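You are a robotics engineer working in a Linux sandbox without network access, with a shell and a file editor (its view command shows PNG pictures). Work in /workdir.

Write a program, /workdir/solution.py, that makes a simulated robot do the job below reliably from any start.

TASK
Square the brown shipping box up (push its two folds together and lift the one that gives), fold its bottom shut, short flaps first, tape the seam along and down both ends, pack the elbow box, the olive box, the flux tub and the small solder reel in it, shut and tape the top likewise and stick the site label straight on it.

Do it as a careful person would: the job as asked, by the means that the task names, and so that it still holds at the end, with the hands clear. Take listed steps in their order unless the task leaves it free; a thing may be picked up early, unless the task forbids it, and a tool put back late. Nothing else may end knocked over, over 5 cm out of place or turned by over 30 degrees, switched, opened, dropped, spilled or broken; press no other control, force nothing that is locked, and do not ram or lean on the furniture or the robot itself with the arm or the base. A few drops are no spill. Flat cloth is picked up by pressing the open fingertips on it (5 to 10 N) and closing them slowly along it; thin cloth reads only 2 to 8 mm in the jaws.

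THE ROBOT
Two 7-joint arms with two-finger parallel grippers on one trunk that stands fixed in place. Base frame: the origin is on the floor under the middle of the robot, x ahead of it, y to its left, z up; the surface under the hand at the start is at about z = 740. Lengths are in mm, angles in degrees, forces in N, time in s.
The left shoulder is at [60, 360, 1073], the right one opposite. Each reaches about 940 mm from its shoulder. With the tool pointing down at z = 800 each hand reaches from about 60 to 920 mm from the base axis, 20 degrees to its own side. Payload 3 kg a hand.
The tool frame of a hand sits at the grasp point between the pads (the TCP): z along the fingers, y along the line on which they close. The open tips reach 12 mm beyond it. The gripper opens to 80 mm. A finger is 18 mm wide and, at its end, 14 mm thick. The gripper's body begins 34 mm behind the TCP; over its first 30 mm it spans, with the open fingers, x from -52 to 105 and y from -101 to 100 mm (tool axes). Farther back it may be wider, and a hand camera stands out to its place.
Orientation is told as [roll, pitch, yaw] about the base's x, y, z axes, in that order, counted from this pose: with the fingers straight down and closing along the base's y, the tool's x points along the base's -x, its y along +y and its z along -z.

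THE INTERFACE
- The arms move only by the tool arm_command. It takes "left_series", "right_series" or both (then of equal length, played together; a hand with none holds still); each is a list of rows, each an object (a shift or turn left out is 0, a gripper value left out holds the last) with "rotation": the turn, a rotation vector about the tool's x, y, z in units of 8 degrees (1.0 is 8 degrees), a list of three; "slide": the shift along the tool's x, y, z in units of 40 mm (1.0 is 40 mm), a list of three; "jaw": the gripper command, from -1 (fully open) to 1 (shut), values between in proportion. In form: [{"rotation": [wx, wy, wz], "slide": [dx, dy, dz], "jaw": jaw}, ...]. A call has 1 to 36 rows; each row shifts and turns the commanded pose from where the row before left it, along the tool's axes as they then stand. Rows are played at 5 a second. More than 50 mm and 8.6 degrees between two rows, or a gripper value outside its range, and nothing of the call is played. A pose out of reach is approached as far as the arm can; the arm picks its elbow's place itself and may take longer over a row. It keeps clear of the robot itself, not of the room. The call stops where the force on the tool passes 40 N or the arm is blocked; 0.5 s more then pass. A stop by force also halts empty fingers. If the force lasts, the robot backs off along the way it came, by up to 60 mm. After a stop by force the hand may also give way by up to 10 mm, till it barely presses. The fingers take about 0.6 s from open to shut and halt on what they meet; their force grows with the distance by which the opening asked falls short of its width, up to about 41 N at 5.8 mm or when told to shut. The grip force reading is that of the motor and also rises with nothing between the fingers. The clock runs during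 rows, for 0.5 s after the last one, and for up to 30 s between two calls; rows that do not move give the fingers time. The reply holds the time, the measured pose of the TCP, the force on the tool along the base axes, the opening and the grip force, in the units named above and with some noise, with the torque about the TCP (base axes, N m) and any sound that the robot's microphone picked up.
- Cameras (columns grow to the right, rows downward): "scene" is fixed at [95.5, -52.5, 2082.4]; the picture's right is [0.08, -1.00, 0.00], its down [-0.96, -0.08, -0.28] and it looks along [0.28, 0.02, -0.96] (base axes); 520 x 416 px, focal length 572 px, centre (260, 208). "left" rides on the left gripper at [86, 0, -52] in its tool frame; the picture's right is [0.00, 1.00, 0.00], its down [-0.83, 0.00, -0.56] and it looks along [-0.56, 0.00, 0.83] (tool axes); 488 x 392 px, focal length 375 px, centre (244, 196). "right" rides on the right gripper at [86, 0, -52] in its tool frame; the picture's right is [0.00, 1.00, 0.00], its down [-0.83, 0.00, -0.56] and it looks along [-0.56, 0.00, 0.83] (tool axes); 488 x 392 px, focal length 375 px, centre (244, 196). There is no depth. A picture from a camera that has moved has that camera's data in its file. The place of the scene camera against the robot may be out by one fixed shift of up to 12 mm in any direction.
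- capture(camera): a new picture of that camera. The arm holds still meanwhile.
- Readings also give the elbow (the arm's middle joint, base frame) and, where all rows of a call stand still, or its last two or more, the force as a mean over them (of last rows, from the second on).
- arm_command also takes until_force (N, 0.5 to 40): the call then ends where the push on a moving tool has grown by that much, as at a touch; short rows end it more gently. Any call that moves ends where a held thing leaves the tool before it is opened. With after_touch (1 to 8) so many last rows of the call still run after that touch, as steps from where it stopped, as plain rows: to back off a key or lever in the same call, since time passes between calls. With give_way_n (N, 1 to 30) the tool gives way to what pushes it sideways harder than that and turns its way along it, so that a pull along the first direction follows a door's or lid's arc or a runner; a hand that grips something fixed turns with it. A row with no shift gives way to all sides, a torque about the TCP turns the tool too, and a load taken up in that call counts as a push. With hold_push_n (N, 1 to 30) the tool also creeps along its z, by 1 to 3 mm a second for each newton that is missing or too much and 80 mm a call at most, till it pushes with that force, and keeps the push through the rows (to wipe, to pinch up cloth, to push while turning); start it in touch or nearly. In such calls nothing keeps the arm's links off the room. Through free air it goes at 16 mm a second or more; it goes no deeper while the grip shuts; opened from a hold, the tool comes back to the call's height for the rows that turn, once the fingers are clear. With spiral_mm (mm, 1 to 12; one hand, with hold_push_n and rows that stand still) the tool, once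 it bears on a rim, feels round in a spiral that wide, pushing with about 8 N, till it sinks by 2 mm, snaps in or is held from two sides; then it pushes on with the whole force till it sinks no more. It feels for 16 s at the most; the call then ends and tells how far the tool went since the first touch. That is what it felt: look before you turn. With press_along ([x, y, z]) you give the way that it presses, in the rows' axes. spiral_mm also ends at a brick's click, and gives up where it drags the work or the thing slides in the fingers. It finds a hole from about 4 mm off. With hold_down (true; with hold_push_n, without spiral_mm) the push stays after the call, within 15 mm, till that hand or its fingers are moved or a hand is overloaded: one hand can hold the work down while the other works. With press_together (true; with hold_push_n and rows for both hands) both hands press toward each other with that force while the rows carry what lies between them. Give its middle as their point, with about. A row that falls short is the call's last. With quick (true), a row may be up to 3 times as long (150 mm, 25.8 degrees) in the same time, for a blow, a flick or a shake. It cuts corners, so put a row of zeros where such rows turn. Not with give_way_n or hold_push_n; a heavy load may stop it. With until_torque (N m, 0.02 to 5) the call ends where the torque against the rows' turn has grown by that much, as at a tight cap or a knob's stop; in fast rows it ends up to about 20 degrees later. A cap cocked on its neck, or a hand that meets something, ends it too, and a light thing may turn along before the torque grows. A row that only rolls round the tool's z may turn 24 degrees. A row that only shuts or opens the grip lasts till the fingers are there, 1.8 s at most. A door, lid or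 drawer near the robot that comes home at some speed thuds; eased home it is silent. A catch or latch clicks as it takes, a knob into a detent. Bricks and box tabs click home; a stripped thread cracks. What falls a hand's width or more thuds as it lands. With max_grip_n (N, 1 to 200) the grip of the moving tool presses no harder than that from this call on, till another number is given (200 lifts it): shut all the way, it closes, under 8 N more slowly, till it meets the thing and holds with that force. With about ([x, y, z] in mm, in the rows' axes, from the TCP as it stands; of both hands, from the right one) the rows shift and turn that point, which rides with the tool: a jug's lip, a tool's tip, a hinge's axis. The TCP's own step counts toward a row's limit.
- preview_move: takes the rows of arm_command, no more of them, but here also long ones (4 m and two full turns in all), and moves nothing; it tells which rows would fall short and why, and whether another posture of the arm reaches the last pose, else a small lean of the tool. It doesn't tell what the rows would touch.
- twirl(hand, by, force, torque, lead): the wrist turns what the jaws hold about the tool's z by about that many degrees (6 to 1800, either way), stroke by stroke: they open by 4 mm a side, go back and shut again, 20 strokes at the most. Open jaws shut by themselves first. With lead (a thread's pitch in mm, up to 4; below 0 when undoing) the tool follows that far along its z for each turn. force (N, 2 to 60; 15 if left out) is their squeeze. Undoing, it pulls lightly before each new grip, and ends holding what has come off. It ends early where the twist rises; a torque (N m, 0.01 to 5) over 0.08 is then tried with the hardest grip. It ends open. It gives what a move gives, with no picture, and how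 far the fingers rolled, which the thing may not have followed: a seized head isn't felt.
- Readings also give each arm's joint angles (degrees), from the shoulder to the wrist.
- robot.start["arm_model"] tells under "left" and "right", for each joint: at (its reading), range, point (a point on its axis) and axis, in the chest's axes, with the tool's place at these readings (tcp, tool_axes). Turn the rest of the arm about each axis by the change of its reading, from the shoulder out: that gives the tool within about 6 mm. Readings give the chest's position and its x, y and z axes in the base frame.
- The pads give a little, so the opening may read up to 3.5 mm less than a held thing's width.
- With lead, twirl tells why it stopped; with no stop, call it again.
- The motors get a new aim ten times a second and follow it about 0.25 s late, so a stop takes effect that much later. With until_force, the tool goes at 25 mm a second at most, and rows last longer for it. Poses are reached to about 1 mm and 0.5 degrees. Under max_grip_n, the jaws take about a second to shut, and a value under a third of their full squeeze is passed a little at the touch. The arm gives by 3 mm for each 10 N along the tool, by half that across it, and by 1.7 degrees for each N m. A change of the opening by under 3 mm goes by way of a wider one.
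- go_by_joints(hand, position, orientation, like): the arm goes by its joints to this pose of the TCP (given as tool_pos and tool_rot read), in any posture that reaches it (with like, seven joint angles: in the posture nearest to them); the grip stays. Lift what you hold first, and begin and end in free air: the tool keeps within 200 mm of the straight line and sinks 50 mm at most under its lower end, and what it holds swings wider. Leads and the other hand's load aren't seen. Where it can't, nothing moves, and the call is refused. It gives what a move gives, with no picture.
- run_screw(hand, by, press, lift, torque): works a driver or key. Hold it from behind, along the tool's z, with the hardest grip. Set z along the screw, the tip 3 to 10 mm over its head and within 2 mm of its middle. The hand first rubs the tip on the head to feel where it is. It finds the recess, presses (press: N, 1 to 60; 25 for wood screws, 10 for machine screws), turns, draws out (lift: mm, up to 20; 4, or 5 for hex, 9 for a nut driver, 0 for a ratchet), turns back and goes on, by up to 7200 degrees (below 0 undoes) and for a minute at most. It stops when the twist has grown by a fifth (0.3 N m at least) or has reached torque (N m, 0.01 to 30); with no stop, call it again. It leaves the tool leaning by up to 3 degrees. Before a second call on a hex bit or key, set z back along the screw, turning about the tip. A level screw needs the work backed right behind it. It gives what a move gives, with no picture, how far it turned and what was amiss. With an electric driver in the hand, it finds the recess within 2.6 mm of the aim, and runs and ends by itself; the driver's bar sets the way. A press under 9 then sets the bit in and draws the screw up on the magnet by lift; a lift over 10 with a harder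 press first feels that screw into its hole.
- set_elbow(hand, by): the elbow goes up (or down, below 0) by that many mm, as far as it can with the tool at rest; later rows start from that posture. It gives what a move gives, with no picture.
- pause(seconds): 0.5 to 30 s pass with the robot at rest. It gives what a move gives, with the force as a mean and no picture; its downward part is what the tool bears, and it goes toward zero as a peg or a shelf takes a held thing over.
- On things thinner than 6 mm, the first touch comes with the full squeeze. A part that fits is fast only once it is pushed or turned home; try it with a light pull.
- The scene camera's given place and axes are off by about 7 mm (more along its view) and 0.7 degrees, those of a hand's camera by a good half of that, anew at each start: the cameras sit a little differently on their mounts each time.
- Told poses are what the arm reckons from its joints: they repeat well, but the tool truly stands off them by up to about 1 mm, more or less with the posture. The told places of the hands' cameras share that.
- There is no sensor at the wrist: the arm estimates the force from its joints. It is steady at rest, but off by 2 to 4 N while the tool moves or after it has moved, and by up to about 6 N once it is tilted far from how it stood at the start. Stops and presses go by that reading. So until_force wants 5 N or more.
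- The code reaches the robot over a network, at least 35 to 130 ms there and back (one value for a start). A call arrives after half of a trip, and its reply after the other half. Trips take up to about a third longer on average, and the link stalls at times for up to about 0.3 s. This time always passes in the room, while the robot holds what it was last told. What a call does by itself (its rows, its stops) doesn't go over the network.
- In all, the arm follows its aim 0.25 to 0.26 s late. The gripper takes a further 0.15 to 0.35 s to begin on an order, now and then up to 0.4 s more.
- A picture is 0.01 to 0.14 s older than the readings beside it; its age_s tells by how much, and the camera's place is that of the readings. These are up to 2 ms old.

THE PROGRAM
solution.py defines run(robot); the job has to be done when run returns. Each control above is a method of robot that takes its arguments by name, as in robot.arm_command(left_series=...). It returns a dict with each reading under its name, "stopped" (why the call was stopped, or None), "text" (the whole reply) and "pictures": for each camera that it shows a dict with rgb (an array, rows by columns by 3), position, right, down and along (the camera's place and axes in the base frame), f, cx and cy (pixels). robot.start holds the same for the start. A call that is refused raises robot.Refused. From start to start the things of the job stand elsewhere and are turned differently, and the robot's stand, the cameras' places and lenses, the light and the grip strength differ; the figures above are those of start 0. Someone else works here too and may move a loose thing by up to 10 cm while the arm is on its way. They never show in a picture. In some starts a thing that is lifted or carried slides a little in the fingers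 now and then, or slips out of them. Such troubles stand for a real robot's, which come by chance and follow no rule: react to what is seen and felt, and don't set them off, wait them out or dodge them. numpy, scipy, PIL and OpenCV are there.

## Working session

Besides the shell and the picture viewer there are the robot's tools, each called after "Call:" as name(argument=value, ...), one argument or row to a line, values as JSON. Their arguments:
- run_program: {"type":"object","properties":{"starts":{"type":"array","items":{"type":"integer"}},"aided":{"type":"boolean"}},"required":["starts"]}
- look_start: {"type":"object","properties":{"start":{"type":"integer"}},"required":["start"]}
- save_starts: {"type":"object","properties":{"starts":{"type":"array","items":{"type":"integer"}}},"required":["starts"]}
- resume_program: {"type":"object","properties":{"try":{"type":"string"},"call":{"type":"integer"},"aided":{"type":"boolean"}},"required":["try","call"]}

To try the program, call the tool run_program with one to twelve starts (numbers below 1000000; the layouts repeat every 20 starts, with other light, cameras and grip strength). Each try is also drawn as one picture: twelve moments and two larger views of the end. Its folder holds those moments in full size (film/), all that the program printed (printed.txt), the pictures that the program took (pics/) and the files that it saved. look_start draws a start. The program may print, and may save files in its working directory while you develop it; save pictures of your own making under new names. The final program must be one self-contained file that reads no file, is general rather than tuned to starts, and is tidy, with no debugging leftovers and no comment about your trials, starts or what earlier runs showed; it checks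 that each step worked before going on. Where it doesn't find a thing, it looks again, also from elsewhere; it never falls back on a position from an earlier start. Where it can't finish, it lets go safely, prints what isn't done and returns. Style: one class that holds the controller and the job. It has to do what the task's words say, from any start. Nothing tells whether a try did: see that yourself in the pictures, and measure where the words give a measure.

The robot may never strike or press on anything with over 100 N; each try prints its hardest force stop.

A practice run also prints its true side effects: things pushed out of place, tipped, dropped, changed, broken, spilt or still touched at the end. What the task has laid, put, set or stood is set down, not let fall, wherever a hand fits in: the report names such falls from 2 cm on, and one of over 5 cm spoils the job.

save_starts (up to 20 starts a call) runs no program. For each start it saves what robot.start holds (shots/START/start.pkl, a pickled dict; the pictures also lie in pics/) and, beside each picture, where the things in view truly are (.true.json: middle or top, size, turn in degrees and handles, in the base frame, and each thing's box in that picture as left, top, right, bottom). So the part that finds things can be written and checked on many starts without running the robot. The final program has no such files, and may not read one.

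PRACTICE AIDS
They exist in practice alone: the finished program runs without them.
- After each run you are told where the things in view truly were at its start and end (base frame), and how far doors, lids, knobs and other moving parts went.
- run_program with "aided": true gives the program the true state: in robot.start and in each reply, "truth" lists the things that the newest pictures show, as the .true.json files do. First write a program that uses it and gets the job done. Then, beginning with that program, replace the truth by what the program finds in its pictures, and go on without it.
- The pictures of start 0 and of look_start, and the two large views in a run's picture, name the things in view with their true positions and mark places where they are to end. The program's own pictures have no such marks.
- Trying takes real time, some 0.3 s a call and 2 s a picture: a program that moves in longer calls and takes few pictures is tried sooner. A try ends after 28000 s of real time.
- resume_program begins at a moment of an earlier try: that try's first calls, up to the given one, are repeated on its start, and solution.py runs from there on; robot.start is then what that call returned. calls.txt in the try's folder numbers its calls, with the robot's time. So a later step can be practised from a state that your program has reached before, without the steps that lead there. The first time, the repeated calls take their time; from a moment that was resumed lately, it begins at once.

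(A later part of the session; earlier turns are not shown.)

```bash
cd /workdir && cat dev/p3.py
```

```text
    # ---------------------------------------------------------------- taping

    def on_gun_handle(self, tipped, lift=0, reach=GUN_REACH):
        """The right hand on the handle of the gun, which is tipped up on its roller by an angle.

        The hand starts upright and leans to meet the gun, with which it is in line from GUN_IN_LINE on.
        """
        axes = turned(UP, self.gun[2])
        nose = vec(GUN_ROLLER[0] + ROLLER_RADIUS, GUN_GRIP[1], 0)
        grip = nose + turned((0, 1, 0), tipped) @ vec(-reach - ROLLER_RADIUS, 0, GUN_LEVEL - TABLE)
        lean = np.interp(tipped, (0, GUN_IN_LINE, 90), (0, 90 - GUN_IN_LINE, 0))
        return (vec(self.gun[0], self.gun[1], TABLE + lift) + axes @ grip,
                axes @ turned((0, 1, 0), -lean) @ turned(UP, 180) @ FINGERS_DOWN)

    def carry_gun(self, goal):
        """Moves the lying gun to another place, just clear of the table."""
        def above(place, lift, ahead=0):
            axes = turned(UP, place[2])
            spot = axes @ vec(ahead - 65, GUN_GRIP[1], GUN_LEVEL + lift)
            return vec(place[0], place[1], 0) + spot, axes @ FINGERS_DOWN

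        self.travel(right=above(self.gun, 70, 50), height=1000, gap=60)
        self.move(right=[above(self.gun, 40), above(self.gun, 0)], step=10)
        self.grip('right', 0)
        if not 17 < self.opening('right') < 27:
            raise Trouble('the tape gun was missed')
        self.move(right=[above(self.gun, 4), above(goal, 4), above(goal, 0)], step=10)
        self.gun = goal
        self.grip('right', 60)
        self.move(right=[above(goal, 40), above(goal, 70, 50)], step=25)
        self.find_gun()

    def gun_lies_well(self, place, margin=0):
        """Whether a place for the gun suits the arm that picks it up and leaves room for the work on the box."""
        grip = outline(np.array([GUN_GRIP]), place)[0]
        return (math.dist(grip, SHOULDER['right']) > NEAREST_GRIP + margin and -35 < place[2] < 12
                and all(depth_in(self.elbow_room, point) < -margin for point in outline(GUN_OUTLINE, place)))

    def ready_gun(self):
        """Finds the gun and, unless it lies well, carries it to the nearest free place that does."""
        self.find_gun()
        if self.gun_home is None:
            self.gun_home = self.gun
        if self.gun_lies_well(self.gun):
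            return
        covered = outline(GUN_OUTLINE, self.gun)

        def cost(place):
            points = [(x, y, TABLE) for x, y in outline(GUN_OUTLINE, place) if depth_in(covered, (x, y)) < -30]
            table = self.sample(self.view['colours']['table'], np.reshape(points, (-1, 3)))
            return math.hypot(*(place - self.gun_home)[:2] * (2, 1)) + 40 * np.sum(table < 0)

        places = [vec(self.gun_home[0] + dx, self.gun_home[1] + dy, np.clip(self.gun_home[2], -25, 5))
                  for dx in (-20, 0, 20, 40) for dy in range(0, -200, -10)]
        places = [place for place in places if self.gun_lies_well(place, 10)]
        if not places:
            raise Trouble('there is no room for the tape gun')
        self.carry_gun(min(places, key=cost))

    def take_gun(self):
        """Tips the gun up in a loose grip till it is in line with the fingers, grips it hard and measures it."""
        self.ready_gun()
        self.reach('right', self.on_gun_handle(0, 260, GUN_REACH - 70), ELBOW_WIDE)
        self.move(right=[self.on_gun_handle(0, 70, GUN_REACH - 70)], gap=60)
        self.move(right=[self.on_gun_handle(0)], step=20)
        self.grip('right', 0, 15)
        if not 17 < self.opening('right') < 27:
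            raise Trouble('the tape gun was missed')
        self.move(right=[self.on_gun_handle(angle) for angle in np.linspace(0, GUN_IN_LINE, 15)], pressing=True)
        self.grip('right', 0)
        upright = shifted(self.on_gun_handle(90), -110 * box_frame(self.gun, 0)[2])
        self.move(right=[self.on_gun_handle(GUN_IN_LINE, 15), shifted(upright, UP * 12)], step=25)
        if self.attempt(right=[shifted(upright, -UP * 20)], step=2, until_force=6):
            raise Trouble('the tape gun did not touch the table')
        reach = self.pose('right')[0][2] - TABLE - ROLLER_RADIUS
        self.move(right=[shifted(upright, UP * 60)], step=20)
        self.sight_gun(reach)

    def sight_gun(self, reach=None):
        """Measures by the red core of its roll how the gun sits in the fingers.

        The first time, its reach from the fingers to the roller's axis has to be given.
        """
        view = self.look('right')
        position, axes = self.pose('right')
        mask = cv2.morphologyEx((view['colours']['red'] > 0).astype(np.uint8), cv2.MORPH_CLOSE, np.ones((3, 3)))
        for border in cv2.findContours(mask, cv2.RETR_EXTERNAL, cv2.CHAIN_APPROX_NONE)[0]:
            left, top, width, height = cv2.boundingRect(border)
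            if 95 < width < 190 and 20 < height < 110 and 60 < left < 190 and top > 0:
                break
        else:
            raise Trouble('the tape gun sits askew in the fingers')
        middle, size, _ = cv2.fitEllipse(border)
        eye = (view['position'] - position) @ axes
        ray = view['axes'] @ np.append(middle - view['middle'], view['focal']) @ axes / max(size)
        core_to_roller = vec(*GUN_ROLLER) - GUN_CORE
        if reach is not None:
            self.core_size = (reach - core_to_roller[0] - eye[2]) / ray[2]
        core = eye + ray * self.core_size
        core[1] = GUN_GRIP[1] - GUN_CORE[1]
        self.gun_in_tool = turned((0, 1, 0), math.degrees(math.atan2(core[0] - GUN_CORE[2], core[2]))) @ GUN_HANGING
        self.roller_in_tool = core + self.gun_in_tool @ core_to_roller

    def put_gun_back(self):
        """Stands the gun on its roller where it came from and lays it down in a loose grip."""
        reach = self.roller_in_tool[2]
        self.travel(right=self.on_gun_handle(GUN_IN_LINE, 25, reach), height=1100)
        self.attempt(right=[self.on_gun_handle(GUN_IN_LINE, -3, reach)], step=4, until_force=6)
        self.grip('right', 0, 15)
        self.move(right=[self.on_gun_handle(angle, 0, reach) for angle in np.linspace(GUN_IN_LINE - 3, 0, 18)])
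        self.grip('right', 60)
        self.move(right=[self.on_gun_handle(0, 70, reach - 70)], step=25)

    def on_roller(self, top, along, height, lean=0, across=0):
        """The right hand that puts the axis of the gun's roller at a place by the box's top."""
        middle, u, v = box_frame(self.box, top)
        nose, back = u * sind(lean) - UP * cosd(lean), -u * cosd(lean) - UP * sind(lean)
        axes = np.column_stack([nose, back, np.cross(nose, back)]) @ self.gun_in_tool.T
        return touching(middle + u * along + UP * height + v * across, axes, self.roller_in_tool)

    def on_seam(self, top, height, back=0):
        """The open left hand with a finger on each long flap, leaning away from where the tape starts."""
        middle, u, v = box_frame(self.box, top + height)
        along = (u * cosd(125) + v * sind(125)) * sind(47) - UP * cosd(47)
        return touching(middle + u * (40 - back / 3) - v * back, tool_axes(along, UP), (-9, 0, 12))

    def on_left_end(self, top, height):
        """The open left hand on the top at its left end, a finger on each side of the tape."""
        middle, u, _ = box_frame(self.box, top + height)
        return touching(middle - u * 85, tool_axes(u * sind(30) - UP * cosd(30), -u), (9, 0, 12))

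    def roll(self, top, *places, **options):
        self.move(right=[self.on_roller(top, *place) for place in places], **options)

    def roller_lag(self):
        """How far the arm has given way at the roller, along the seam and upwards."""
        (position, axes), (aim, aimed_axes) = self.pose('right'), self.aim['right']
        lag = position - aim + (axes - aimed_axes) @ self.roller_in_tool
        return lag @ box_frame(self.box, 0)[1], lag[2]

    def start_tape(self, top):
        """Presses the tape on the left wall and rolls it up onto the top, while the left hand holds the flaps shut."""
        wall = -ROLLER_ON_WALL
        self.roll(top, (wall - 15, 0), (wall - 10, -TAIL), step=25)
        free, sticks = self.opening('right'), False
        for _ in range(4):
            self.roll(top, (wall + 18, -TAIL), step=4, pressing=True)
            missing = 12 + self.roller_lag()[0]
            sticks = sticks or 'rip' in self.heard()
            if missing < (2 if sticks else 0.7) or (missing < 4 and self.opening('right') > free + 0.6):
                break
            self.box = self.box + box_frame(self.box, 0)[1] * min(1.5 * missing, 8)
        else:
            raise Trouble('the box gives way to the tape gun')
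        self.roll(top, (wall + 18, -4), step=6, pressing=True)
        for height in (13, 16, 19):
            self.roll(top, (wall + 19, height - 6), (wall + 22, height), step=4, pressing=True)
            if self.roller_lag()[0] > -4:
                break
        else:
            raise Trouble('the tape gun does not get onto the top')
        self.roll(top, (wall + 26, height - 3), (wall + 38, height - 8, -3), step=4, pressing=True)

    def end_tape(self, top):
        """Rolls the tape over the right edge and down the wall, and cuts it by raising the gun's handle.

        The gun lies nearly level, so that its push runs along it and does not prise the fingers open.
        """
        wall = ROLLER_ON_WALL
        self.roll(top, (105, 0, END_LEAN), step=10, turn=4, pressing=True)
        for beyond in (2, 8, 14):
            self.roll(top, (wall + beyond, 2, END_LEAN), (wall + beyond, -2, END_LEAN), step=6, pressing=True)
            if self.roller_lag()[1] < -1:
                break
        free = self.opening('right')
        for depth in range(4, 20, 2):
            self.roll(top, (wall - depth, -2, END_LEAN), step=3, pressing=True)
            if self.opening('right') > free + 0.3:
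                break
        self.roll(top, (wall - depth, 14 - TAIL, END_LEAN), step=6, pressing=True)
        self.roll(top, (wall - depth - 3, 2 - TAIL, -41), step=6, turn=3, pressing=True)
        self.roll(top, (wall + 65, -TAIL, -37), step=10, pressing=True)

    def run_tape(self, top):
        """Rolls the tape up the left wall, along the seam and down the right wall, and cuts it there."""
        ready = self.on_roller(top, 350, 110, 0, 25)
        self.move(right=[(np.append((self.pose('right')[0][:2] + ready[0][:2]) / 2, 1230), self.aim['right'][1]), ready])
        self.travel(left=self.on_seam(top, 70, 110), height=top + 130, gap=80)
        self.swing('left', self.on_seam(top, 70, 110), like=ELBOW_BACK)
        self.move([self.on_seam(top, 45, 110)])
        self.roll(top, (220, 85, -20, 25), (-ROLLER_ON_WALL - 25, 85, -20, 25), (-ROLLER_ON_WALL - 25, 40))
        self.move([self.on_seam(top, 70, 60), self.on_seam(top, 70)], step=30)
        self.move([self.on_seam(top, 20), self.on_seam(top, -8)], step=10)
        self.start_tape(top)
        self.move([self.on_seam(top, 25), self.on_seam(top, 25, 110)], step=20)
        self.roll(top, (0, 5, -10), (60, 4, -25), step=10, pressing=True)
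        self.move([self.on_seam(top, 60, 150), shifted(self.on_left_end(top, 60), vec(-100, 60, 0)),
                   self.on_left_end(top, 30)])
        self.move([self.on_left_end(top, -6)], step=10)
        self.end_tape(top)
        self.roll(top, (ROLLER_ON_WALL + 120, 20, -20))
        self.move([self.on_left_end(top, 40)], step=20)
        self.go_home('left')

    def tape_holds(self, top):
        """Looks from both ends whether the tape runs along the whole seam and down both walls."""
        middle, u, v = box_frame(self.box, top)
        seam = [middle + u * along for along in range(-105, 106, 15)]
        along_seam, down_walls = [], []
        for hand, side in zip(HANDS, (-1, 1)):
            axes = tool_axes(-UP * cosd(12) - side * u * sind(12), side * u)
            self.travel(**{hand: touching(middle + side * u * 300 + UP * 200, axes, CAMERA_IN_TOOL)}, gap=80)
            view = self.look(hand)
            points = np.array(seam + [middle + side * u * HALF_U - UP * depth for depth in (12, 22, 32)])
            on, *beside = (self.sample(view['warmth'], points + v * across) for across in (0, -55, 55))
            taped = on - np.mean(beside, 0) > 0.25
            along_seam.append(taped[:len(seam)])
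            down_walls.append(taped[len(seam):])
        self.go_home()
        return np.any(along_seam, 0).all() and np.all(down_walls)

    def tape(self, top, shape):
        self.find_box(shape)
        self.take_gun()
        self.run_tape(top)
        self.put_gun_back()
        if not self.tape_holds(top):
            raise Trouble('the tape does not run the whole way')

    def tape_bottom(self):
        self.tape(TOP_INVERTED, carton(2, (88, 52), (0, 0)))

    def tape_top(self):
        self.tape(TOP_UPRIGHT, carton(0, (90, 90), (88, 52)))

    def return_gun(self):
        """Brings the gun back to its own place, if it had to be moved to be picked up."""
        self.find_gun()
        if math.dist(self.gun[:2], self.gun_home[:2]) > 15 or abs(wrap(self.gun[2] - self.gun_home[2])) > 8:
            self.carry_gun(self.gun_home)
        self.go_home()
```

```bash
cd /workdir && cat dev/p4.py dev/p5.py dev/p9.py dev/harness.py
```

```text
    # ---------------------------------------------------------------- packing

    def spread_flaps(self):
        """Bends the long flaps outwards, to make way for the hand."""
        self.travel(*self.on_long_flaps(RIM_UPRIGHT, 10, 50, True), gap=0)
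        self.move_both([self.on_long_flaps(RIM_UPRIGHT, angle, 0, True) for angle in (10, 0, -15, -30, -45)], step=15)
        self.pause(5)
        self.move_both([self.on_long_flaps(RIM_UPRIGHT, 0, 0, True), self.on_long_flaps(RIM_UPRIGHT, 0, 60, True)],
                       step=20)
        self.find_open_box()

    def find_open_box(self):
        self.go_home()
        self.find_box(carton(0, (90, 90), (0, SPREAD)))
        self.go_home('right')

    def grasp(self, name, offset):
        """The pose and opening for taking an item that leave the hand most room, and the width gripped."""
        length, width, height = ITEMS[name][:3]
        place = self.items[name]
        obstacles = self.obstacles(but=name)
        obstacles.append((outline(block([-120, 120], [-HALF_U, HALF_U], [0]), self.box), RIM_UPRIGHT + FLAP))
        options = []
        for turn in range(0, 360, 15 if length == width else 90 if length < 60 else 180):
            yaw = wrap(place[2] + turn + 90) - 90
            across = width if turn % 180 == 0 else length
            for depth in (21, 16, 12):
                top = vec(place[0], place[1], TRAY_FLOOR + height)
                pose = touching(top, turned(UP, yaw) @ FINGERS_DOWN, (offset, 0, 12 - depth))
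                room = self.clearance(pose, across + 20, obstacles)
                merit = min(room, 10) + depth / 3 - abs(yaw + 70) / 100 - 20 * (not -235 < yaw < 50)
                options.append((merit, len(options), pose, across))
        return max(options)[2:]

    def pick(self, name, offset):
        """Takes an item with its middle so far from the fingers' line, and returns the pose and the width gripped."""
        for _ in range(3):
            self.find_item(name)
            pose, width = self.grasp(name, offset)
            self.travel(left=shifted(pose, UP * 110), height=1000, gap=80)
            if self.still_there('left', item_top(name), self.items[name], range(0, 360, 15)):
                break
        self.move([shifted(pose, UP * 35)], gap=width + 20)
        if not self.attempt([pose], step=5, until_force=8):
            raise Trouble(f'the fingers came down on the {name}')
        self.grip('left', 0, 30)
        if abs(self.opening('left') - width) > 6:
            raise Trouble(f'the {name} was missed')
        return pose, width

    def pack(self, name):
        across, base = ITEMS[name][4:]
        hand_across = across if base else np.clip(across, -26, 26)
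        pose, width = self.pick(name, -abs(across - hand_across))
        level = TABLE + CARD + (ITEMS[base][2] if base else 0)
        middle, _, v = box_frame(self.box, pose[0][2] + level - TRAY_FLOOR)
        goal = middle + v * hand_across, tool_axes(-UP, -v * np.sign(across))
        self.travel(left=shifted(goal, UP * (RIM_UPRIGHT + FLAP + 15 - level)), height=pose[0][2] + 205)
        self.move([shifted(goal, UP * 25)], step=20)
        if self.attempt([shifted(goal, -UP * 10)], step=2, until_force=6):
            raise Trouble(f'the {name} found nothing to stand on')
        if self.pose('left')[0][2] > goal[0][2] + 18:
            raise Trouble(f'the {name} did not get down into the box')
        self.grip('left', width + 18)
        self.move([shifted(goal, UP * 60), shifted(goal, UP * (RIM_UPRIGHT + FLAP - level))], step=30)
        del self.items[name]

    def fold_top(self):
        self.find_open_box()
        self.fold_flaps(RIM_UPRIGHT, SPREAD)
        self.expect_box(*(carton(0, (90, 90), flaps) for flaps in ((88, 52), (88, 0), (0, 0))))

    # ---------------------------------------------------------------- labelling

    def on_label(self, back, up):
        """The right hand, one finger above the other, at the end of the label that juts out of the feeder."""
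        middle, u, v = box_frame(self.label, LABEL_LEVEL + up)
        return touching(middle + v * (17 - LABEL_LENGTH / 2 - back),
                        tool_axes(v * cosd(35) - UP * sind(35), -u), (0, 0, 12))

    def laying_label(self, slope, tilt, free_length, back=0, up=0):
        """The right hand with the label, which slopes down to where its far end belongs on the near flap."""
        middle, u, v = box_frame(self.box, TOP_UPRIGHT + 2 + up)
        far_end = middle + v * LABEL_ACROSS + u * (LABEL_LENGTH / 2 + 5 - back)
        return touching(far_end + free_length * (UP * sind(slope) - u * cosd(slope)),
                        tool_axes(u * cosd(tilt) - UP * sind(tilt), v), (0, 0, 12))

    def stick_label(self):
        """Peels the label off the feeder and lays it on the near flap, far end first."""
        self.go_home()
        self.find_box(carton(0, (90, 90), (90, 90)))
        self.go_home('right')
        self.label = self.find('label', 'left', LABEL_ON_FEEDER, self.label, 330, range(-40, 41, 10), 12)
        self.travel(left=(vec(*HOME['left']) + (-50, 180, 0), FINGERS_DOWN))
        self.travel(right=(vec(520, -100, 1100), FINGERS_DOWN), gap=30)
        self.swing('right', (vec(520, -50, 1080), self.on_label(0, 0)[1]), like=REACHING_AHEAD)
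        self.move(right=[self.on_label(40, 150), self.on_label(40, 30)], step=30)
        self.move(right=[self.on_label(25, 2), self.on_label(0, 2), self.on_label(-2, 11)], step=8)
        self.grip('right', 0)
        self.move(right=[self.on_label(0, 30), self.on_label(5, 60), self.on_label(20, 110)], step=5)
        self.travel(right=self.laying_label(44, 35, 97, up=25), height=980)
        arc = ((44, 35, 97), (36, 40, 96), (28, 45, 95), (20, 50, 95), (13, 54, 94), (8, 56, 93))
        self.move(right=[self.laying_label(*stage) for stage in arc], step=3, turn=2)
        self.move(right=[self.laying_label(*arc[-1], -4, 4)], step=4, gap=12)
        self.pause(0.5)
        self.move(right=[self.laying_label(*arc[-1], *away) for away in ((10, 8), (25, 15), (45, 40))], step=4)
        self.press_label(self.check_label())

    def check_label(self):
        middle, _, v = box_frame(self.box, TOP_UPRIGHT)
        expected = middle + v * LABEL_ACROSS
        self.travel(right=self.viewpoint('right', expected, 330), gap=42)
        place, match = self.fit(self.look('right'), label_sheet(TOP_UPRIGHT), (*expected[:2], self.box[2] + 90))
        if match < 0.5:
            raise Trouble('the label is not on the box')
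        return place - (0, 0, 90)

    def press_label(self, place):
        """Presses the label down with both fingertips, spot by spot."""
        middle, u, v = box_frame(place, TOP_UPRIGHT + 12)
        axes = tool_axes(-UP, -v)
        self.travel(right=(middle + UP * 12, axes), gap=42)
        self.attempt(right=[(middle - UP * 8, axes)], step=2, until_force=6)
        middle[2] = self.pose('right')[0][2]
        for across in (0, -24, 24):
            spots = [middle + v * across + u * along for along in (21, 7, -7, -21)]
            self.move(right=[(middle + UP * 6, axes)] + [(spot + UP * height, axes) for spot in spots
                                                         for height in (6, 3, 1, -1, -3, -5, -5, -5, 6, 6)], step=25)
        self.move(right=[shifted(self.aim['right'], UP * 60)])
        self.check_label()

    # ---------------------------------------------------------------- the job

    def steps(self):
        return [('find the things', self.survey),
                ('make room', self.make_room),
                ('square the box up', self.square_up),
                ('turn its bottom up', self.turn_bottom_up),
                ('fold its bottom shut', self.fold_bottom),
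                ('tape its bottom', self.tape_bottom),
                ('turn it on its side', self.turn_on_its_side),
                ('turn it upright', self.turn_upright),
                ('spread its flaps', self.spread_flaps),
                *((f'pack the {name}', lambda name=name: self.pack(name)) for name in ITEMS),
                ('fold its top shut', self.fold_top),
                ('tape its top', self.tape_top),
                ('stick the label on', self.stick_label),
                ('return the tape gun', self.return_gun)]

    def work(self):
        steps = self.steps()
        for number, (_, step) in enumerate(steps):
            try:
                step()
            except (Trouble, self.robot.Refused) as trouble:
                print(f'Stopped: {trouble}. Not done:', ', '.join(name for name, _ in steps[number:]))
                return


def run(robot):
    Packer(robot).work()

# ======== development harness ========
import pickle, base64, sys, traceback
np.set_printoptions(suppress=True, precision=1, linewidth=200)
class Counted:
    def __init__(s, r): s.r = r; s.n = 0; s.start = r.start; s.Refused = r.Refused
    def __getattr__(s, k):
        def f(**kw):
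            s.n += 1; return getattr(s.r, k)(**kw)
        return f
class Dev(Packer):
    truth = {}
    def where(s): return [f'{f.name}:{f.lineno}' for f in traceback.extract_stack() if f.name not in ('where', 'roll', 'attempt', 'move', 'move_both', 'note', 'log')][-1]
    def log(s, *a): print(f'[{s.robot.n} {s.where()}]', *a)
    def note(s, reply):
        super().note(reply)
        for l in reply['text'].splitlines():
            if (l.startswith('heard') and 'rip' not in l) or 'leant' in l or 'out of reach' in l: s.log(l[:260])
        if reply.get('stopped'): s.log('STOP', reply['stopped'].replace('the force on the tool changed by as much as was asked; the commanded pose now l', 'touch#').split('#')[0][:110], s.pose('left')[0], s.pose('right')[0])
        for h in HANDS:
            q = np.array(reply.get(h + '_joint angles', [0, 0, 0, 90, 0, 90, 0]))
            m = np.minimum(q - vec(-164, -99, -164, 6, -164, -33, -209), vec(164, 99, 164, 174, 164, 179, 119) - q).min()
            if m < 8 and np.abs(q - getattr(s, 'q' + h, 0)).max() > 8: s.log('LIMIT', h, q); setattr(s, 'q' + h, q)
        if 'out of reach' in reply['text'] or VERBOSE > 1: s.log(*[vec(*reply[h + k]).round().astype(int) for h in HANDS for k in ('_tool_pos', '_joint angles', '_elbow')])
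        return reply
    def attempt(s, *a, **k):
        r = super().attempt(*a, **k)
        if k.get('pressing') and VERBOSE and 'tape' not in s.where(): s.log('F', s.force('left'), s.force('right'), s.opening('left'), s.opening('right'))
        return r
    def swing(s, h, *a, **k):
        q = vec(*s.readings[h + '_joint angles']); super().swing(h, *a, **k); s.log('swing', h, q.round(), vec(*s.readings[h + '_joint angles']).round())
    def capture(s, hand):
        r = s.robot.capture(camera=hand); s.truth = {t['name'].replace('brown shipping ', ''): t for t in r.get('truth') or []}
        return r['pictures'][hand]
    def find(s, name, *a, **k):
        p = super().find(name, *a, **k); T = s.truth
        ang = ' '.join(''.join(w[0] for w in k.split()[1:]) + '=%.0f' % v['now'] for k, v in sorted(T.items()) if 'now' in v and abs(v['now']) > 0.6) if name == 'box' else ''
        t = T.get({'box': 'box inside', 'label': 'site label', 'tape gun': 'red tape gun'}.get(name, name), {})
        print(f'[{s.robot.n}] found', name, p, 'true', t.get('top', t.get('centre')), t.get('yaw'), ang); return p
    def sight_gun(s, reach=None):
        super().sight_gun(reach); s.log('gun reach', reach and round(reach, 1), s.roller_in_tool, 'grip', s.readings['right_finger_force'])
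    def still_there(s, *a):
        r = super().still_there(*a)
        if not r: s.log('MOVED')
        return r
    def check_label(s):
        r = super().check_label(); s.log('label', r, s.box, s.truth.get('site label')); return r
    def roll(s, top, *places, **k):
        super().roll(top, *places, **k)
        position, axes = s.pose('right'); m, u, v = box_frame(s.box, top); q = position + axes @ s.roller_in_tool - m
        s.log('roller', vec(*places[-1]), vec(q @ u, q[2], q @ v), s.opening('right'), s.force('right'), s.force('left'), s.heard()[7:])
    def work(s):
        steps = s.steps(); first = 0
        if STATE:
            first, s.robot.n, state = pickle.loads(base64.b64decode(STATE)); s.__dict__.update(state)
        for i, (name, step) in list(enumerate(steps + [('end', None)]))[first:]:
            state = {k: v for k, v in s.__dict__.items() if k not in ('robot', 'readings', 'truth', 'view')}
            pickle.dump((i, s.robot.n, state), open(f'state{i}.pkl', 'wb'))
            if step is None or i > LAST: print('DONE'); break
            print(f'== {i} {name} (call {s.robot.n})')
            try: step()
            except (Trouble, s.robot.Refused) as e:
                print('TROUBLE', name, e, [f'{f.name}:{f.lineno}' for f in traceback.extract_tb(e.__traceback__)][1:-1]); return
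            if i == 0: print('box', s.box, 'gun', s.gun, 'label', s.label, 'work', s.work_place, 'mount', *s.mount_error.values())
import builtins
LOG = open('log.txt', 'w')
def print(*a):
    builtins.print(*a, file=LOG, flush=True)
    if str(a[0]).startswith(('TROUBLE', 'DONE')): builtins.print(*a)
def run(robot):
    Dev(Counted(robot)).work()
```

```bash
cd /workdir; ls runs | tail -30; ls dev
```

```text
067_start9
068_start9
069_start0
069_start1
069_start14
069_start17
069_start18
069_start3
069_start4
069_start6
070_start0
070_start1
070_start17
070_start19
070_start6
071_start18
071_start19
072_start17
073_start0
073_start1
073_start11
073_start19
073_start5
073_start6
074_start2
074_start25
074_start3
074_start5
074_start7
074_start8
base.py
c1.py
c2.py
c3.py
c4.py
c5.py
c6.py
c7.py
caps.py
col.py
col2.py
e1.py
g20.py
harness.py
ik.py
k1.py
k10.py
k11.py
k12.py
k13.py
k14.py
k15.py
k16.py
k17.py
k18.py
k2.py
k3.py
k4.py
k5.py
k6.py
k6b.py
k7.py
k9.py
kin.py
lay.py
layouts.py
off.py
ortho.py
p1.py
p2.py
p3.py
p4.py
p5.py
p9.py
t1.py
tp.py
v20.py
v21.py
x.py
```

```bash
cd /workdir && cat runs/073_start5/log.txt | cut -c1-220; cat dev/x.py
```

```text
== 0 find the things (call 0)
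box [ 442.2 -299.     6.5] gun [ 451.1 -627.3   13.3] label [602.1  28.2  21.7] work [ 490. -200.    0.] mount [ 3.6  1.4 -7.8] [-0.3  4.9 -5.1]
== 1 make room (call 6)
[9] found box [ 442.  -301.5    6.6] true [389.0, -219.0, 828.0] -83.0 bw=178 lw=2
[11] found tape gun [ 453.1 -627.7   12.4] true [451.0, -627.0, 769.0] 13.0 
[19] found tape gun [ 451.8 -639.1    5.3] true [450.0, -638.0, 769.0] 5.0 
== 2 square the box up (call 19)
[21] found box [ 442.2 -301.3    6.6] true [389.0, -219.0, 828.0] -83.0 bw=178 lw=2
[34] found box [ 488.2 -257.3   -0.3] true [445.0, -234.0, 828.0] -90.0 bw=98 lw=82 rw=82
== 3 turn its bottom up (call 34)
[35 swing:1182] swing left [-15. -32.  20. 136.  11.  75.  -1.] [-51.  23.  98. 128. 144.  18. -55.]
[36 swing:1182] swing right [ 11. -20.   4. 119.   1.  96.  -1.] [-33. -11.  -6. 143.  70.  90. -16.]
[47] found box [ 491.  -201.1   -0.6] true [490.0, -201.0, 921.0] -90.0 bw=90 lw=90 rw=90
== 4 fold its bottom shut (call 47)
[61] found box [ 492.3 -202.7   -4. ] true [491.0, -204.0, 921.0] -94.0 bbf=53 bw=88 fbf=52 lbf=89 lw=92 rbf=90 rw=92
== 5 tape its bottom (call 61)
[63] found box [ 492.2 -201.9   -4.2] true [491.0, -204.0, 921.0] -94.0 bbf=53 bw=88 fbf=52 lbf=89 lw=92 rbf=90 rw=92
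[65] found tape gun [ 452.1 -638.9    5.5] true [450.0, -638.0, 769.0] 5.0 
[66 swing:1182] swing right [-34. -16.  -1. 126.  -0.  85.  -0.] [  40.  -54.  -71.  136.  -52.   76. -188.]
[73 take_gun:820] STOP stopped in row 9 (right hand): touch [ 449.8  299.6 1149.4] [ 525.7 -649.8 1019.8]
[75 sight_gun:1192] gun reach 267.2 [-23.4  32.5 264.4] grip 25.9
[78 swing:1182] swing left [-61. -42. 121.  98. -13.  65. -77.] [ 93.  28. -25.  97. -36.  72. -64.]
[80 run_tape:938] roller [-161.1   40. ] [-160.1   41.4    1.9] 21.8 [ 0.1 -0.3 -4.8] [ 2.2 -0.7  0. ] 
[83 start_tape:891] roller [-146.1  -48. ] [-146.7  -48.2    1.3] 21.8 [-0.5 -0.6 -4.1] [ 3.4 -0.3 13.2] 
[84 start_tape:894] roller [-118.1  -48. ] [-127.1  -48.9   -0.1] 22.2 [ 0.1  3.  -4.7] [ 2.3 -0.7 12.4] 
[85 start_tape:894] roller [-118.1  -48. ] [-127.7  -49.3    0.4] 22.6 [-0.2  3.3 -3.9] [ 2.1 -0.5 12.9] 
[86 start_tape:902] roller [-118.1   -4. ] [-126.1   -5.2   -0. ] 22.6 [ 0.4  2.7 -5.1] [ 2.6 -0.8 12.9] 
[87 start_tape:904] roller [-114.1   13. ] [-117.9   12.4   -0.1] 22.6 [-0.6  1.2 -2.3] [ 2.6 -1.2 12.9] 
[88 start_tape:909] roller [-98.1   5.   -3. ] [-109.9    6.8    0.8] 23.4 [0.2 3.4 0.2] [ 3.  -0.9 13.7] rip
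[90 run_tape:943] roller [ 60.   4. -25.] [57.2  4.5  2.1] 21.8 [-2.3  2.6 -2.7] [-0.4 -2.6  1.6] 
[93 end_tape:917] roller [105.   0. -74.] [103.8  -1.7   0.3] 21.8 [-5.6 -1.  -2.3] [-0.1  0.1 10.6] 
[94 end_tape:919] roller [138.1  -2.  -74. ] [136.7  -0.6   0.8] 21.8 [-6.4 -2.2 -3.3] [ 0.   0.4 11.1] 
[95 end_tape:919] roller [144.1  -2.  -74. ] [142.1  -1.2   0.4] 21.8 [-4.4 -1.1 -4. ] [ 0.5  1.  12. ] 
[96 end_tape:919] roller [150.1  -2.  -74. ] [148.3  -1.4   0.4] 21.8 [-3.8 -0.6 -3.6] [ 1.2 -0.8 11.3] 
[97 end_tape:924] roller [132.1  -2.  -74. ] [130.2  -0.8   0.8] 21.8 [-3.5 -1.9 -3.8] [ 2.5 -1.4  9.7] 
[98 end_tape:924] roller [130.1  -2.  -74. ] [128.5  -1.1   0.4] 21.8 [-4.3 -1.6 -3.8] [ 1.7 -1.1 10.5] 
[99 end_tape:924] roller [128.1  -2.  -74. ] [126.6  -0.8   1.3] 21.8 [-4.1 -1.5 -4.2] [ 1.8 -1.  10.2] 
[100 end_tape:924] roller [126.1  -2.  -74. ] [124.4  -0.8   1.2] 21.8 [-4.3 -2.  -4.9] [ 2.1 -0.9  9.5] 
[101 end_tape:924] roller [124.1  -2.  -74. ] [122.2  -0.7   1.1] 21.8 [-5.1 -2.8 -4.5] [2.  0.1 9.2] 
[102 end_tape:924] roller [122.1  -2.  -74. ] [119.8  -0.7   0.8] 21.8 [-4.9 -2.1 -4.9] [ 2.2 -0.4  8.8] 
[103 end_tape:924] roller [120.1  -2.  -74. ] [118.5  -0.6   0.4] 21.8 [-4.4 -2.  -4.3] [ 1.8 -0.5  8.7] 
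[104 end_tape:924] roller [118.1  -2.  -74. ] [115.8  -0.7   0.4] 21.8 [-4.4 -1.8 -4.3] [1.6 0.  9.5] 
[105 end_tape:927] roller [118.1 -34.  -74. ] [115.8 -33.2   1.5] 21.8 [-5.8 -1.2 -4. ] [ 0.9 -0.3  9.6] 
[106 end_tape:928] roller [115.1 -46.  -41. ] [111.6 -45.    2.2] 22.2 [-1.9 -1.4 -3.2] [ 1.  -0.5  9.5] 
[107 end_tape:929] roller [201.1 -48.  -37. ] [199.3 -47.2   1.2] 22.2 [-3.  -1.6 -5.3] [ 0.2  0.3 10.7] 
[108 run_tape:948] roller [256.1  20.  -20. ] [253.8  20.4  -0.7] 22.2 [-2.2 -1.3 -4.8] [ 0.4 -0.7  9.8] 
== 6 turn it on its side (call 121)
[125] found box [ 376.6 -212.1  -75.6] true [378.0, -210.0, 921.0] -165.0 bbf=53 btf=1 bw=91 fbf=53 lbf=89 lw=89 rbf=90 rw=89
[126 swing:1182] swing left [ 42. -34. -28. 136. -16.  75.  23.] [ 25.  40.   4.  71.  66. 106.   0.]
[128 travel:290] right hand out of reach, approached as far as the arm can: row 32 (row 32: the arm would meet the robot's body; short by 10.0 mm and 0.0 degrees)
[128 travel:290] LIMIT right [ 143.8  -67.6  -17.   173.8  -60.2  138.9 -105. ]
[128 travel:290] [ 544 -117 1110] [ 25  40   4  71  66 105   0] [ 300  244 1261] [ 186 -209 1121] [ 144  -68  -17  174  -60  139 -105] [ 286 -495 1266]
[129 travel:296] right hand out of reach, approached as far as the arm can: row 8 (row 8: the arm would meet the robot's body; short by 10.0 mm and 0.0 degrees)
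[129 travel:296] [ 544 -117 1110] [ 25  40   4  71  66 105   0] [ 300  244 1261] [ 186 -209 1121] [ 144  -68  -17  174  -60  139 -105] [ 285 -496 1267]
TROUBLE turn it on its side the right hand found no way: it found no way there; nothing moved ['turn_on_its_side:694', 'quarter_turn:675', 'reach:314', 'travel:298', 'swing:1182']
def run(robot):
    out=[]
    for k in range(2):
        r=robot.arm_command(left_series=[{'jaw':1}]+[{}]*6,right_series=[{'jaw':1}]+[{}]*6)
        out.append((r['left_finger_force'],r['right_finger_force']))
    print('DONE',out)
```

```bash
cd /workdir && grep -H "gun reach" runs/*/log.txt | cut -c1-160; for r in runs/074*; do echo $r; cat $r/printed.txt | head -3; done; cat runs/073_start1/log.txt | grep -n roller | head -30 | cut -c1-200
```

```text
runs/069_start0/log.txt:[61 sight_gun:1056] gun reach 267.6 [-23.7  32.5 264.8]
runs/069_start1/log.txt:[63 sight_gun:1056] gun reach 267.9 [-24.5  32.5 265. ]
runs/069_start14/log.txt:[75 sight_gun:1056] gun reach 270.5 [-13.   32.5 269.1]
runs/070_start0/log.txt:[66 sight_gun:1132] gun reach 267.8 [-27.7  32.5 264.4]
runs/070_start1/log.txt:[76 sight_gun:1132] gun reach 268.3 [-22.9  32.5 265.6]
runs/070_start17/log.txt:[77 sight_gun:1132] gun reach 268.6 [-21.6  32.5 266.1]
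runs/070_start6/log.txt:[77 sight_gun:1132] gun reach 269.7 [-11.7  32.5 268.4]
runs/072_start17/log.txt:[78 sight_gun:1178] gun reach 268.9 [-16.2  32.5 267.1] grip 37.9
runs/073_start0/log.txt:[67 sight_gun:1192] gun reach 266.1 [-25.7  32.5 263. ] grip 40.5
runs/073_start1/log.txt:[78 sight_gun:1192] gun reach 268.4 [-19.   32.5 266.2] grip 40.8
runs/073_start1/log.txt:[239 sight_gun:1192] gun reach 269.1 [-19.6  32.5 266.8] grip 41.0
runs/073_start19/log.txt:[87 sight_gun:1192] gun reach 268.7 [-20.6  32.5 266.3] grip 37.5
runs/073_start5/log.txt:[75 sight_gun:1192] gun reach 267.2 [-23.4  32.5 264.4] grip 25.9
runs/073_start6/log.txt:[79 sight_gun:1192] gun reach 269.9 [ -9.7  32.5 268.9] grip 42.4
runs/074_start2
DONE [(25.1, 25.3), (25.2, 24.5)]
runs/074_start25
DONE [(21.7, 24.6), (22.4, 25.3)]
runs/074_start3
DONE [(19.7, 16.3), (19.6, 16.2)]
runs/074_start5
DONE [(19.7, 20.4), (20.6, 20.7)]
runs/074_start7
DONE [(18.8, 18.4), (18.9, 18.9)]
runs/074_start8
DONE [(25.3, 26.2), (25.6, 27.0)]
23:[83 run_tape:938] roller [-161.1   40. ] [-161.2   42.5    1. ] 21.8 [-0.5  0.5 -3. ] [1.9 0.1 2.4] 
24:[86 start_tape:891] roller [-146.1  -48. ] [-146.2  -47.9    0.1] 21.8 [-0.4 -0.9 -1.9] [ 2.   0.9 17.7] 
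25:[87 start_tape:894] roller [-118.1  -48. ] [-130.   -48.4    0. ] 22.1 [-0.1  4.4 -2.1] [ 2.  -0.5 17.3] rip
26:[88 start_tape:902] roller [-118.1   -4. ] [-129.    -4.6   -1.4] 22.1 [ 0.   4.1 -3.5] [ 2.2  0.  18.2] 
27:[89 start_tape:904] roller [-114.1   13. ] [-117.    14.3   -0.8] 22.1 [-1.2  1.8  0.6] [ 1.   0.6 18.7] rip
28:[90 start_tape:909] roller [-98.1   5.   -3. ] [-110.3   13.6    1.8] 22.4 [-0.6  5.  15.6] [ 1.9  1.2 17.7] 
29:[92 run_tape:943] roller [ 60.   4. -25.] [56.   7.7 -1.1] 22.7 [0.3 1.1 2.6] [2.3 0.2 5.4] rip, rip, rip, rip
30:[95 end_tape:917] roller [105.   0. -74.] [104.1   0.3  -0.6] 22.4 [1.1 1.2 1.6] [-0.7  2.7 12.8] rip, rip
31:[96 end_tape:919] roller [138.1  -2.  -74. ] [140.9  -9.7  -0.5] 21.8 [ 1.3 -0.3 -2.4] [-0.6  2.2 13. ] rip
32:[97 end_tape:924] roller [132.1  -2.  -74. ] [138.3 -12.1   1. ] 22.1 [ 1.  -4.2 -2.6] [-0.6  2.3 12.8] rip
33:[98 end_tape:924] roller [130.1  -2.  -74. ] [136.3 -12.4   0.3] 22.4 [ 1.2 -4.5 -2.5] [-0.7  2.8 12.9] 
34:[99 end_tape:927] roller [130.1 -34.  -74. ] [135.6 -43.6   0.8] 22.4 [ 0.7 -3.5 -1.7] [-0.5  3.6 12.6] rip
36:[100 end_tape:928] roller [127.1 -46.  -41. ] [127.4 -45.9  -0.8] 22.7 [-0.3 -2.2 -3. ] [-0.3  3.  12.2] snap
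37:[101 end_tape:929] roller [201.1 -48.  -37. ] [199.  -46.8  -0.2] 22.7 [-0.3  0.6 -3. ] [ 0.5  3.8 12.3] 
38:[102 run_tape:948] roller [256.1  20.  -20. ] [255.8  20.1  -1.7] 22.1 [-2.4  0.3 -3.9] [ 0.7  1.7 11.9] 
79:[244 run_tape:938] roller [-161.1   40. ] [-160.6   38.9   -3.6] 21.8 [-1.  -0.8 -2. ] [ 3.2 -0.6  2.9] 
80:[247 start_tape:891] roller [-146.1  -48. ] [-145.   -47.5   -0.9] 21.8 [-0.2  0.3 -2.9] [ 4.6 -0.3 17.3] 
81:[248 start_tape:894] roller [-118.1  -48. ] [-128.3  -47.8    1. ] 22.1 [-0.9  4.8 -2.8] [ 5.  -0.5 16.8] rip
82:[249 start_tape:902] roller [-118.1   -4. ] [-127.8   -4.     1.6] 22.1 [-0.4  4.2 -4.4] [ 4.5 -0.6 17.3] rip
83:[250 start_tape:904] roller [-114.1   13. ] [-114.8   14.1    0.4] 22.1 [-0.5  0.9 -1.3] [ 4.8 -0.4 17.5] rip
84:[251 start_tape:909] roller [-98.1   5.   -3. ] [-100.5   13.7    2.4] 21.8 [ 0.   2.4 17. ] [ 5.8 -1.2 16. ] 
85:[253 run_tape:943] roller [ 60.   4. -25.] [54.5 10.3  2.2] 22.4 [0.1 1.2 6.1] [1.3 0.4 2.5] rip, rip, rip, rip
86:[256 end_tape:917] roller [105.   0. -74.] [105.    1.6   1.4] 22.4 [1.7 0.  1.7] [-3.3  4.7 11.7] rip, rip, rip
87:[257 end_tape:919] roller [138.1  -2.  -74. ] [141.8  -8.7   0.7] 21.8 [ 1.5  0.4 -3. ] [-3.   4.6 11.1] rip, rip
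88:[258 end_tape:924] roller [132.1  -2.  -74. ] [139.8 -11.9   0.9] 22.1 [ 1.1 -4.1 -2.9] [-2.8  4.3 10.3] rip
89:[259 end_tape:924] roller [130.1  -2.  -74. ] [137.8 -12.1   1.4] 22.4 [ 1.1 -5.  -3.3] [-3.1  4.4 10.7] rip
90:[260 end_tape:927] roller [130.1 -34.  -74. ] [137.8 -42.7   1.4] 22.4 [ 1.4 -4.6 -1.4] [-3.2  4.6 10.8] rip
91:[261 end_tape:928] roller [127.1 -46.  -41. ] [128.1 -44.5   1.1] 22.7 [ 0.  -2.  -3.8] [-3.   2.7 10.1] snap, rip, rip, snap
92:[262 end_tape:929] roller [201.1 -48.  -37. ] [200.7 -46.2   1.9] 22.7 [-0.1 -0.1 -3.1] [-2.7  3.1  8.9] 
93:[263 run_tape:948] roller [256.1  20.  -20. ] [256.3  20.2  -1.3] 21.8 [ 0.1  0.8 -3.1] [-3.2  4.3  9.8] 
```

```bash
cd /workdir && ls runs/073_start1 runs/073_start1/pics | head -80; sed -n 60,80p runs/073_start5/calls.txt | cut -c1-250
```

```text
runs/073_start1:
calls.txt
film
film.png
log.txt
pics
printed.txt
solution.py
state0.pkl
state1.pkl
state10.pkl
state11.pkl
state12.pkl
state13.pkl
state14.pkl
state15.pkl
state16.pkl
state17.pkl
state2.pkl
state3.pkl
state4.pkl
state5.pkl
state6.pkl
state7.pkl
state8.pkl
state9.pkl

runs/073_start1/pics:
000_left.json
000_left.png
000_right.json
000_right.png
000_scene.json
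000_scene.png
002_left.json
002_left.png
003_right.json
003_right.png
006_left.json
006_left.png
007_right.json
007_right.png
009_left.json
009_left.png
010_right.json
010_right.png
014_right.json
014_right.png
017_right.json
017_right.png
027_right.json
027_right.png
030_right.json
030_right.png
049_right.json
049_right.png
067_right.json
067_right.png
086_right.json
086_right.png
088_right.json
088_right.png
090_right.json
090_right.png
102_right.json
102_right.png
142_left.json
142_left.png
145_right.json
145_right.png
148_right.json
148_right.png
163_right.json
163_right.png
177_right.json
177_right.png
185_right.json
185_right.png
189_left.json
189_left.png
60 170.5 s arm_command
61 170.6 s capture
62 173.0 s arm_command
63 173.1 s capture
64 176.8 s arm_command
65 176.8 s capture
66 182.3 s go_by_joints
67 183.9 s arm_command
68 185.4 s arm_command
69 188.8 s arm_command
70 192.4 s arm_command
71 193.8 s arm_command
72 195.9 s arm_command
73 198.3 s arm_command
74 199.7 s arm_command
75 199.8 s capture
76 202.6 s arm_command
77 209.4 s arm_command
78 214.5 s go_by_joints
79 215.3 s arm_command
80 219.6 s arm_command
```

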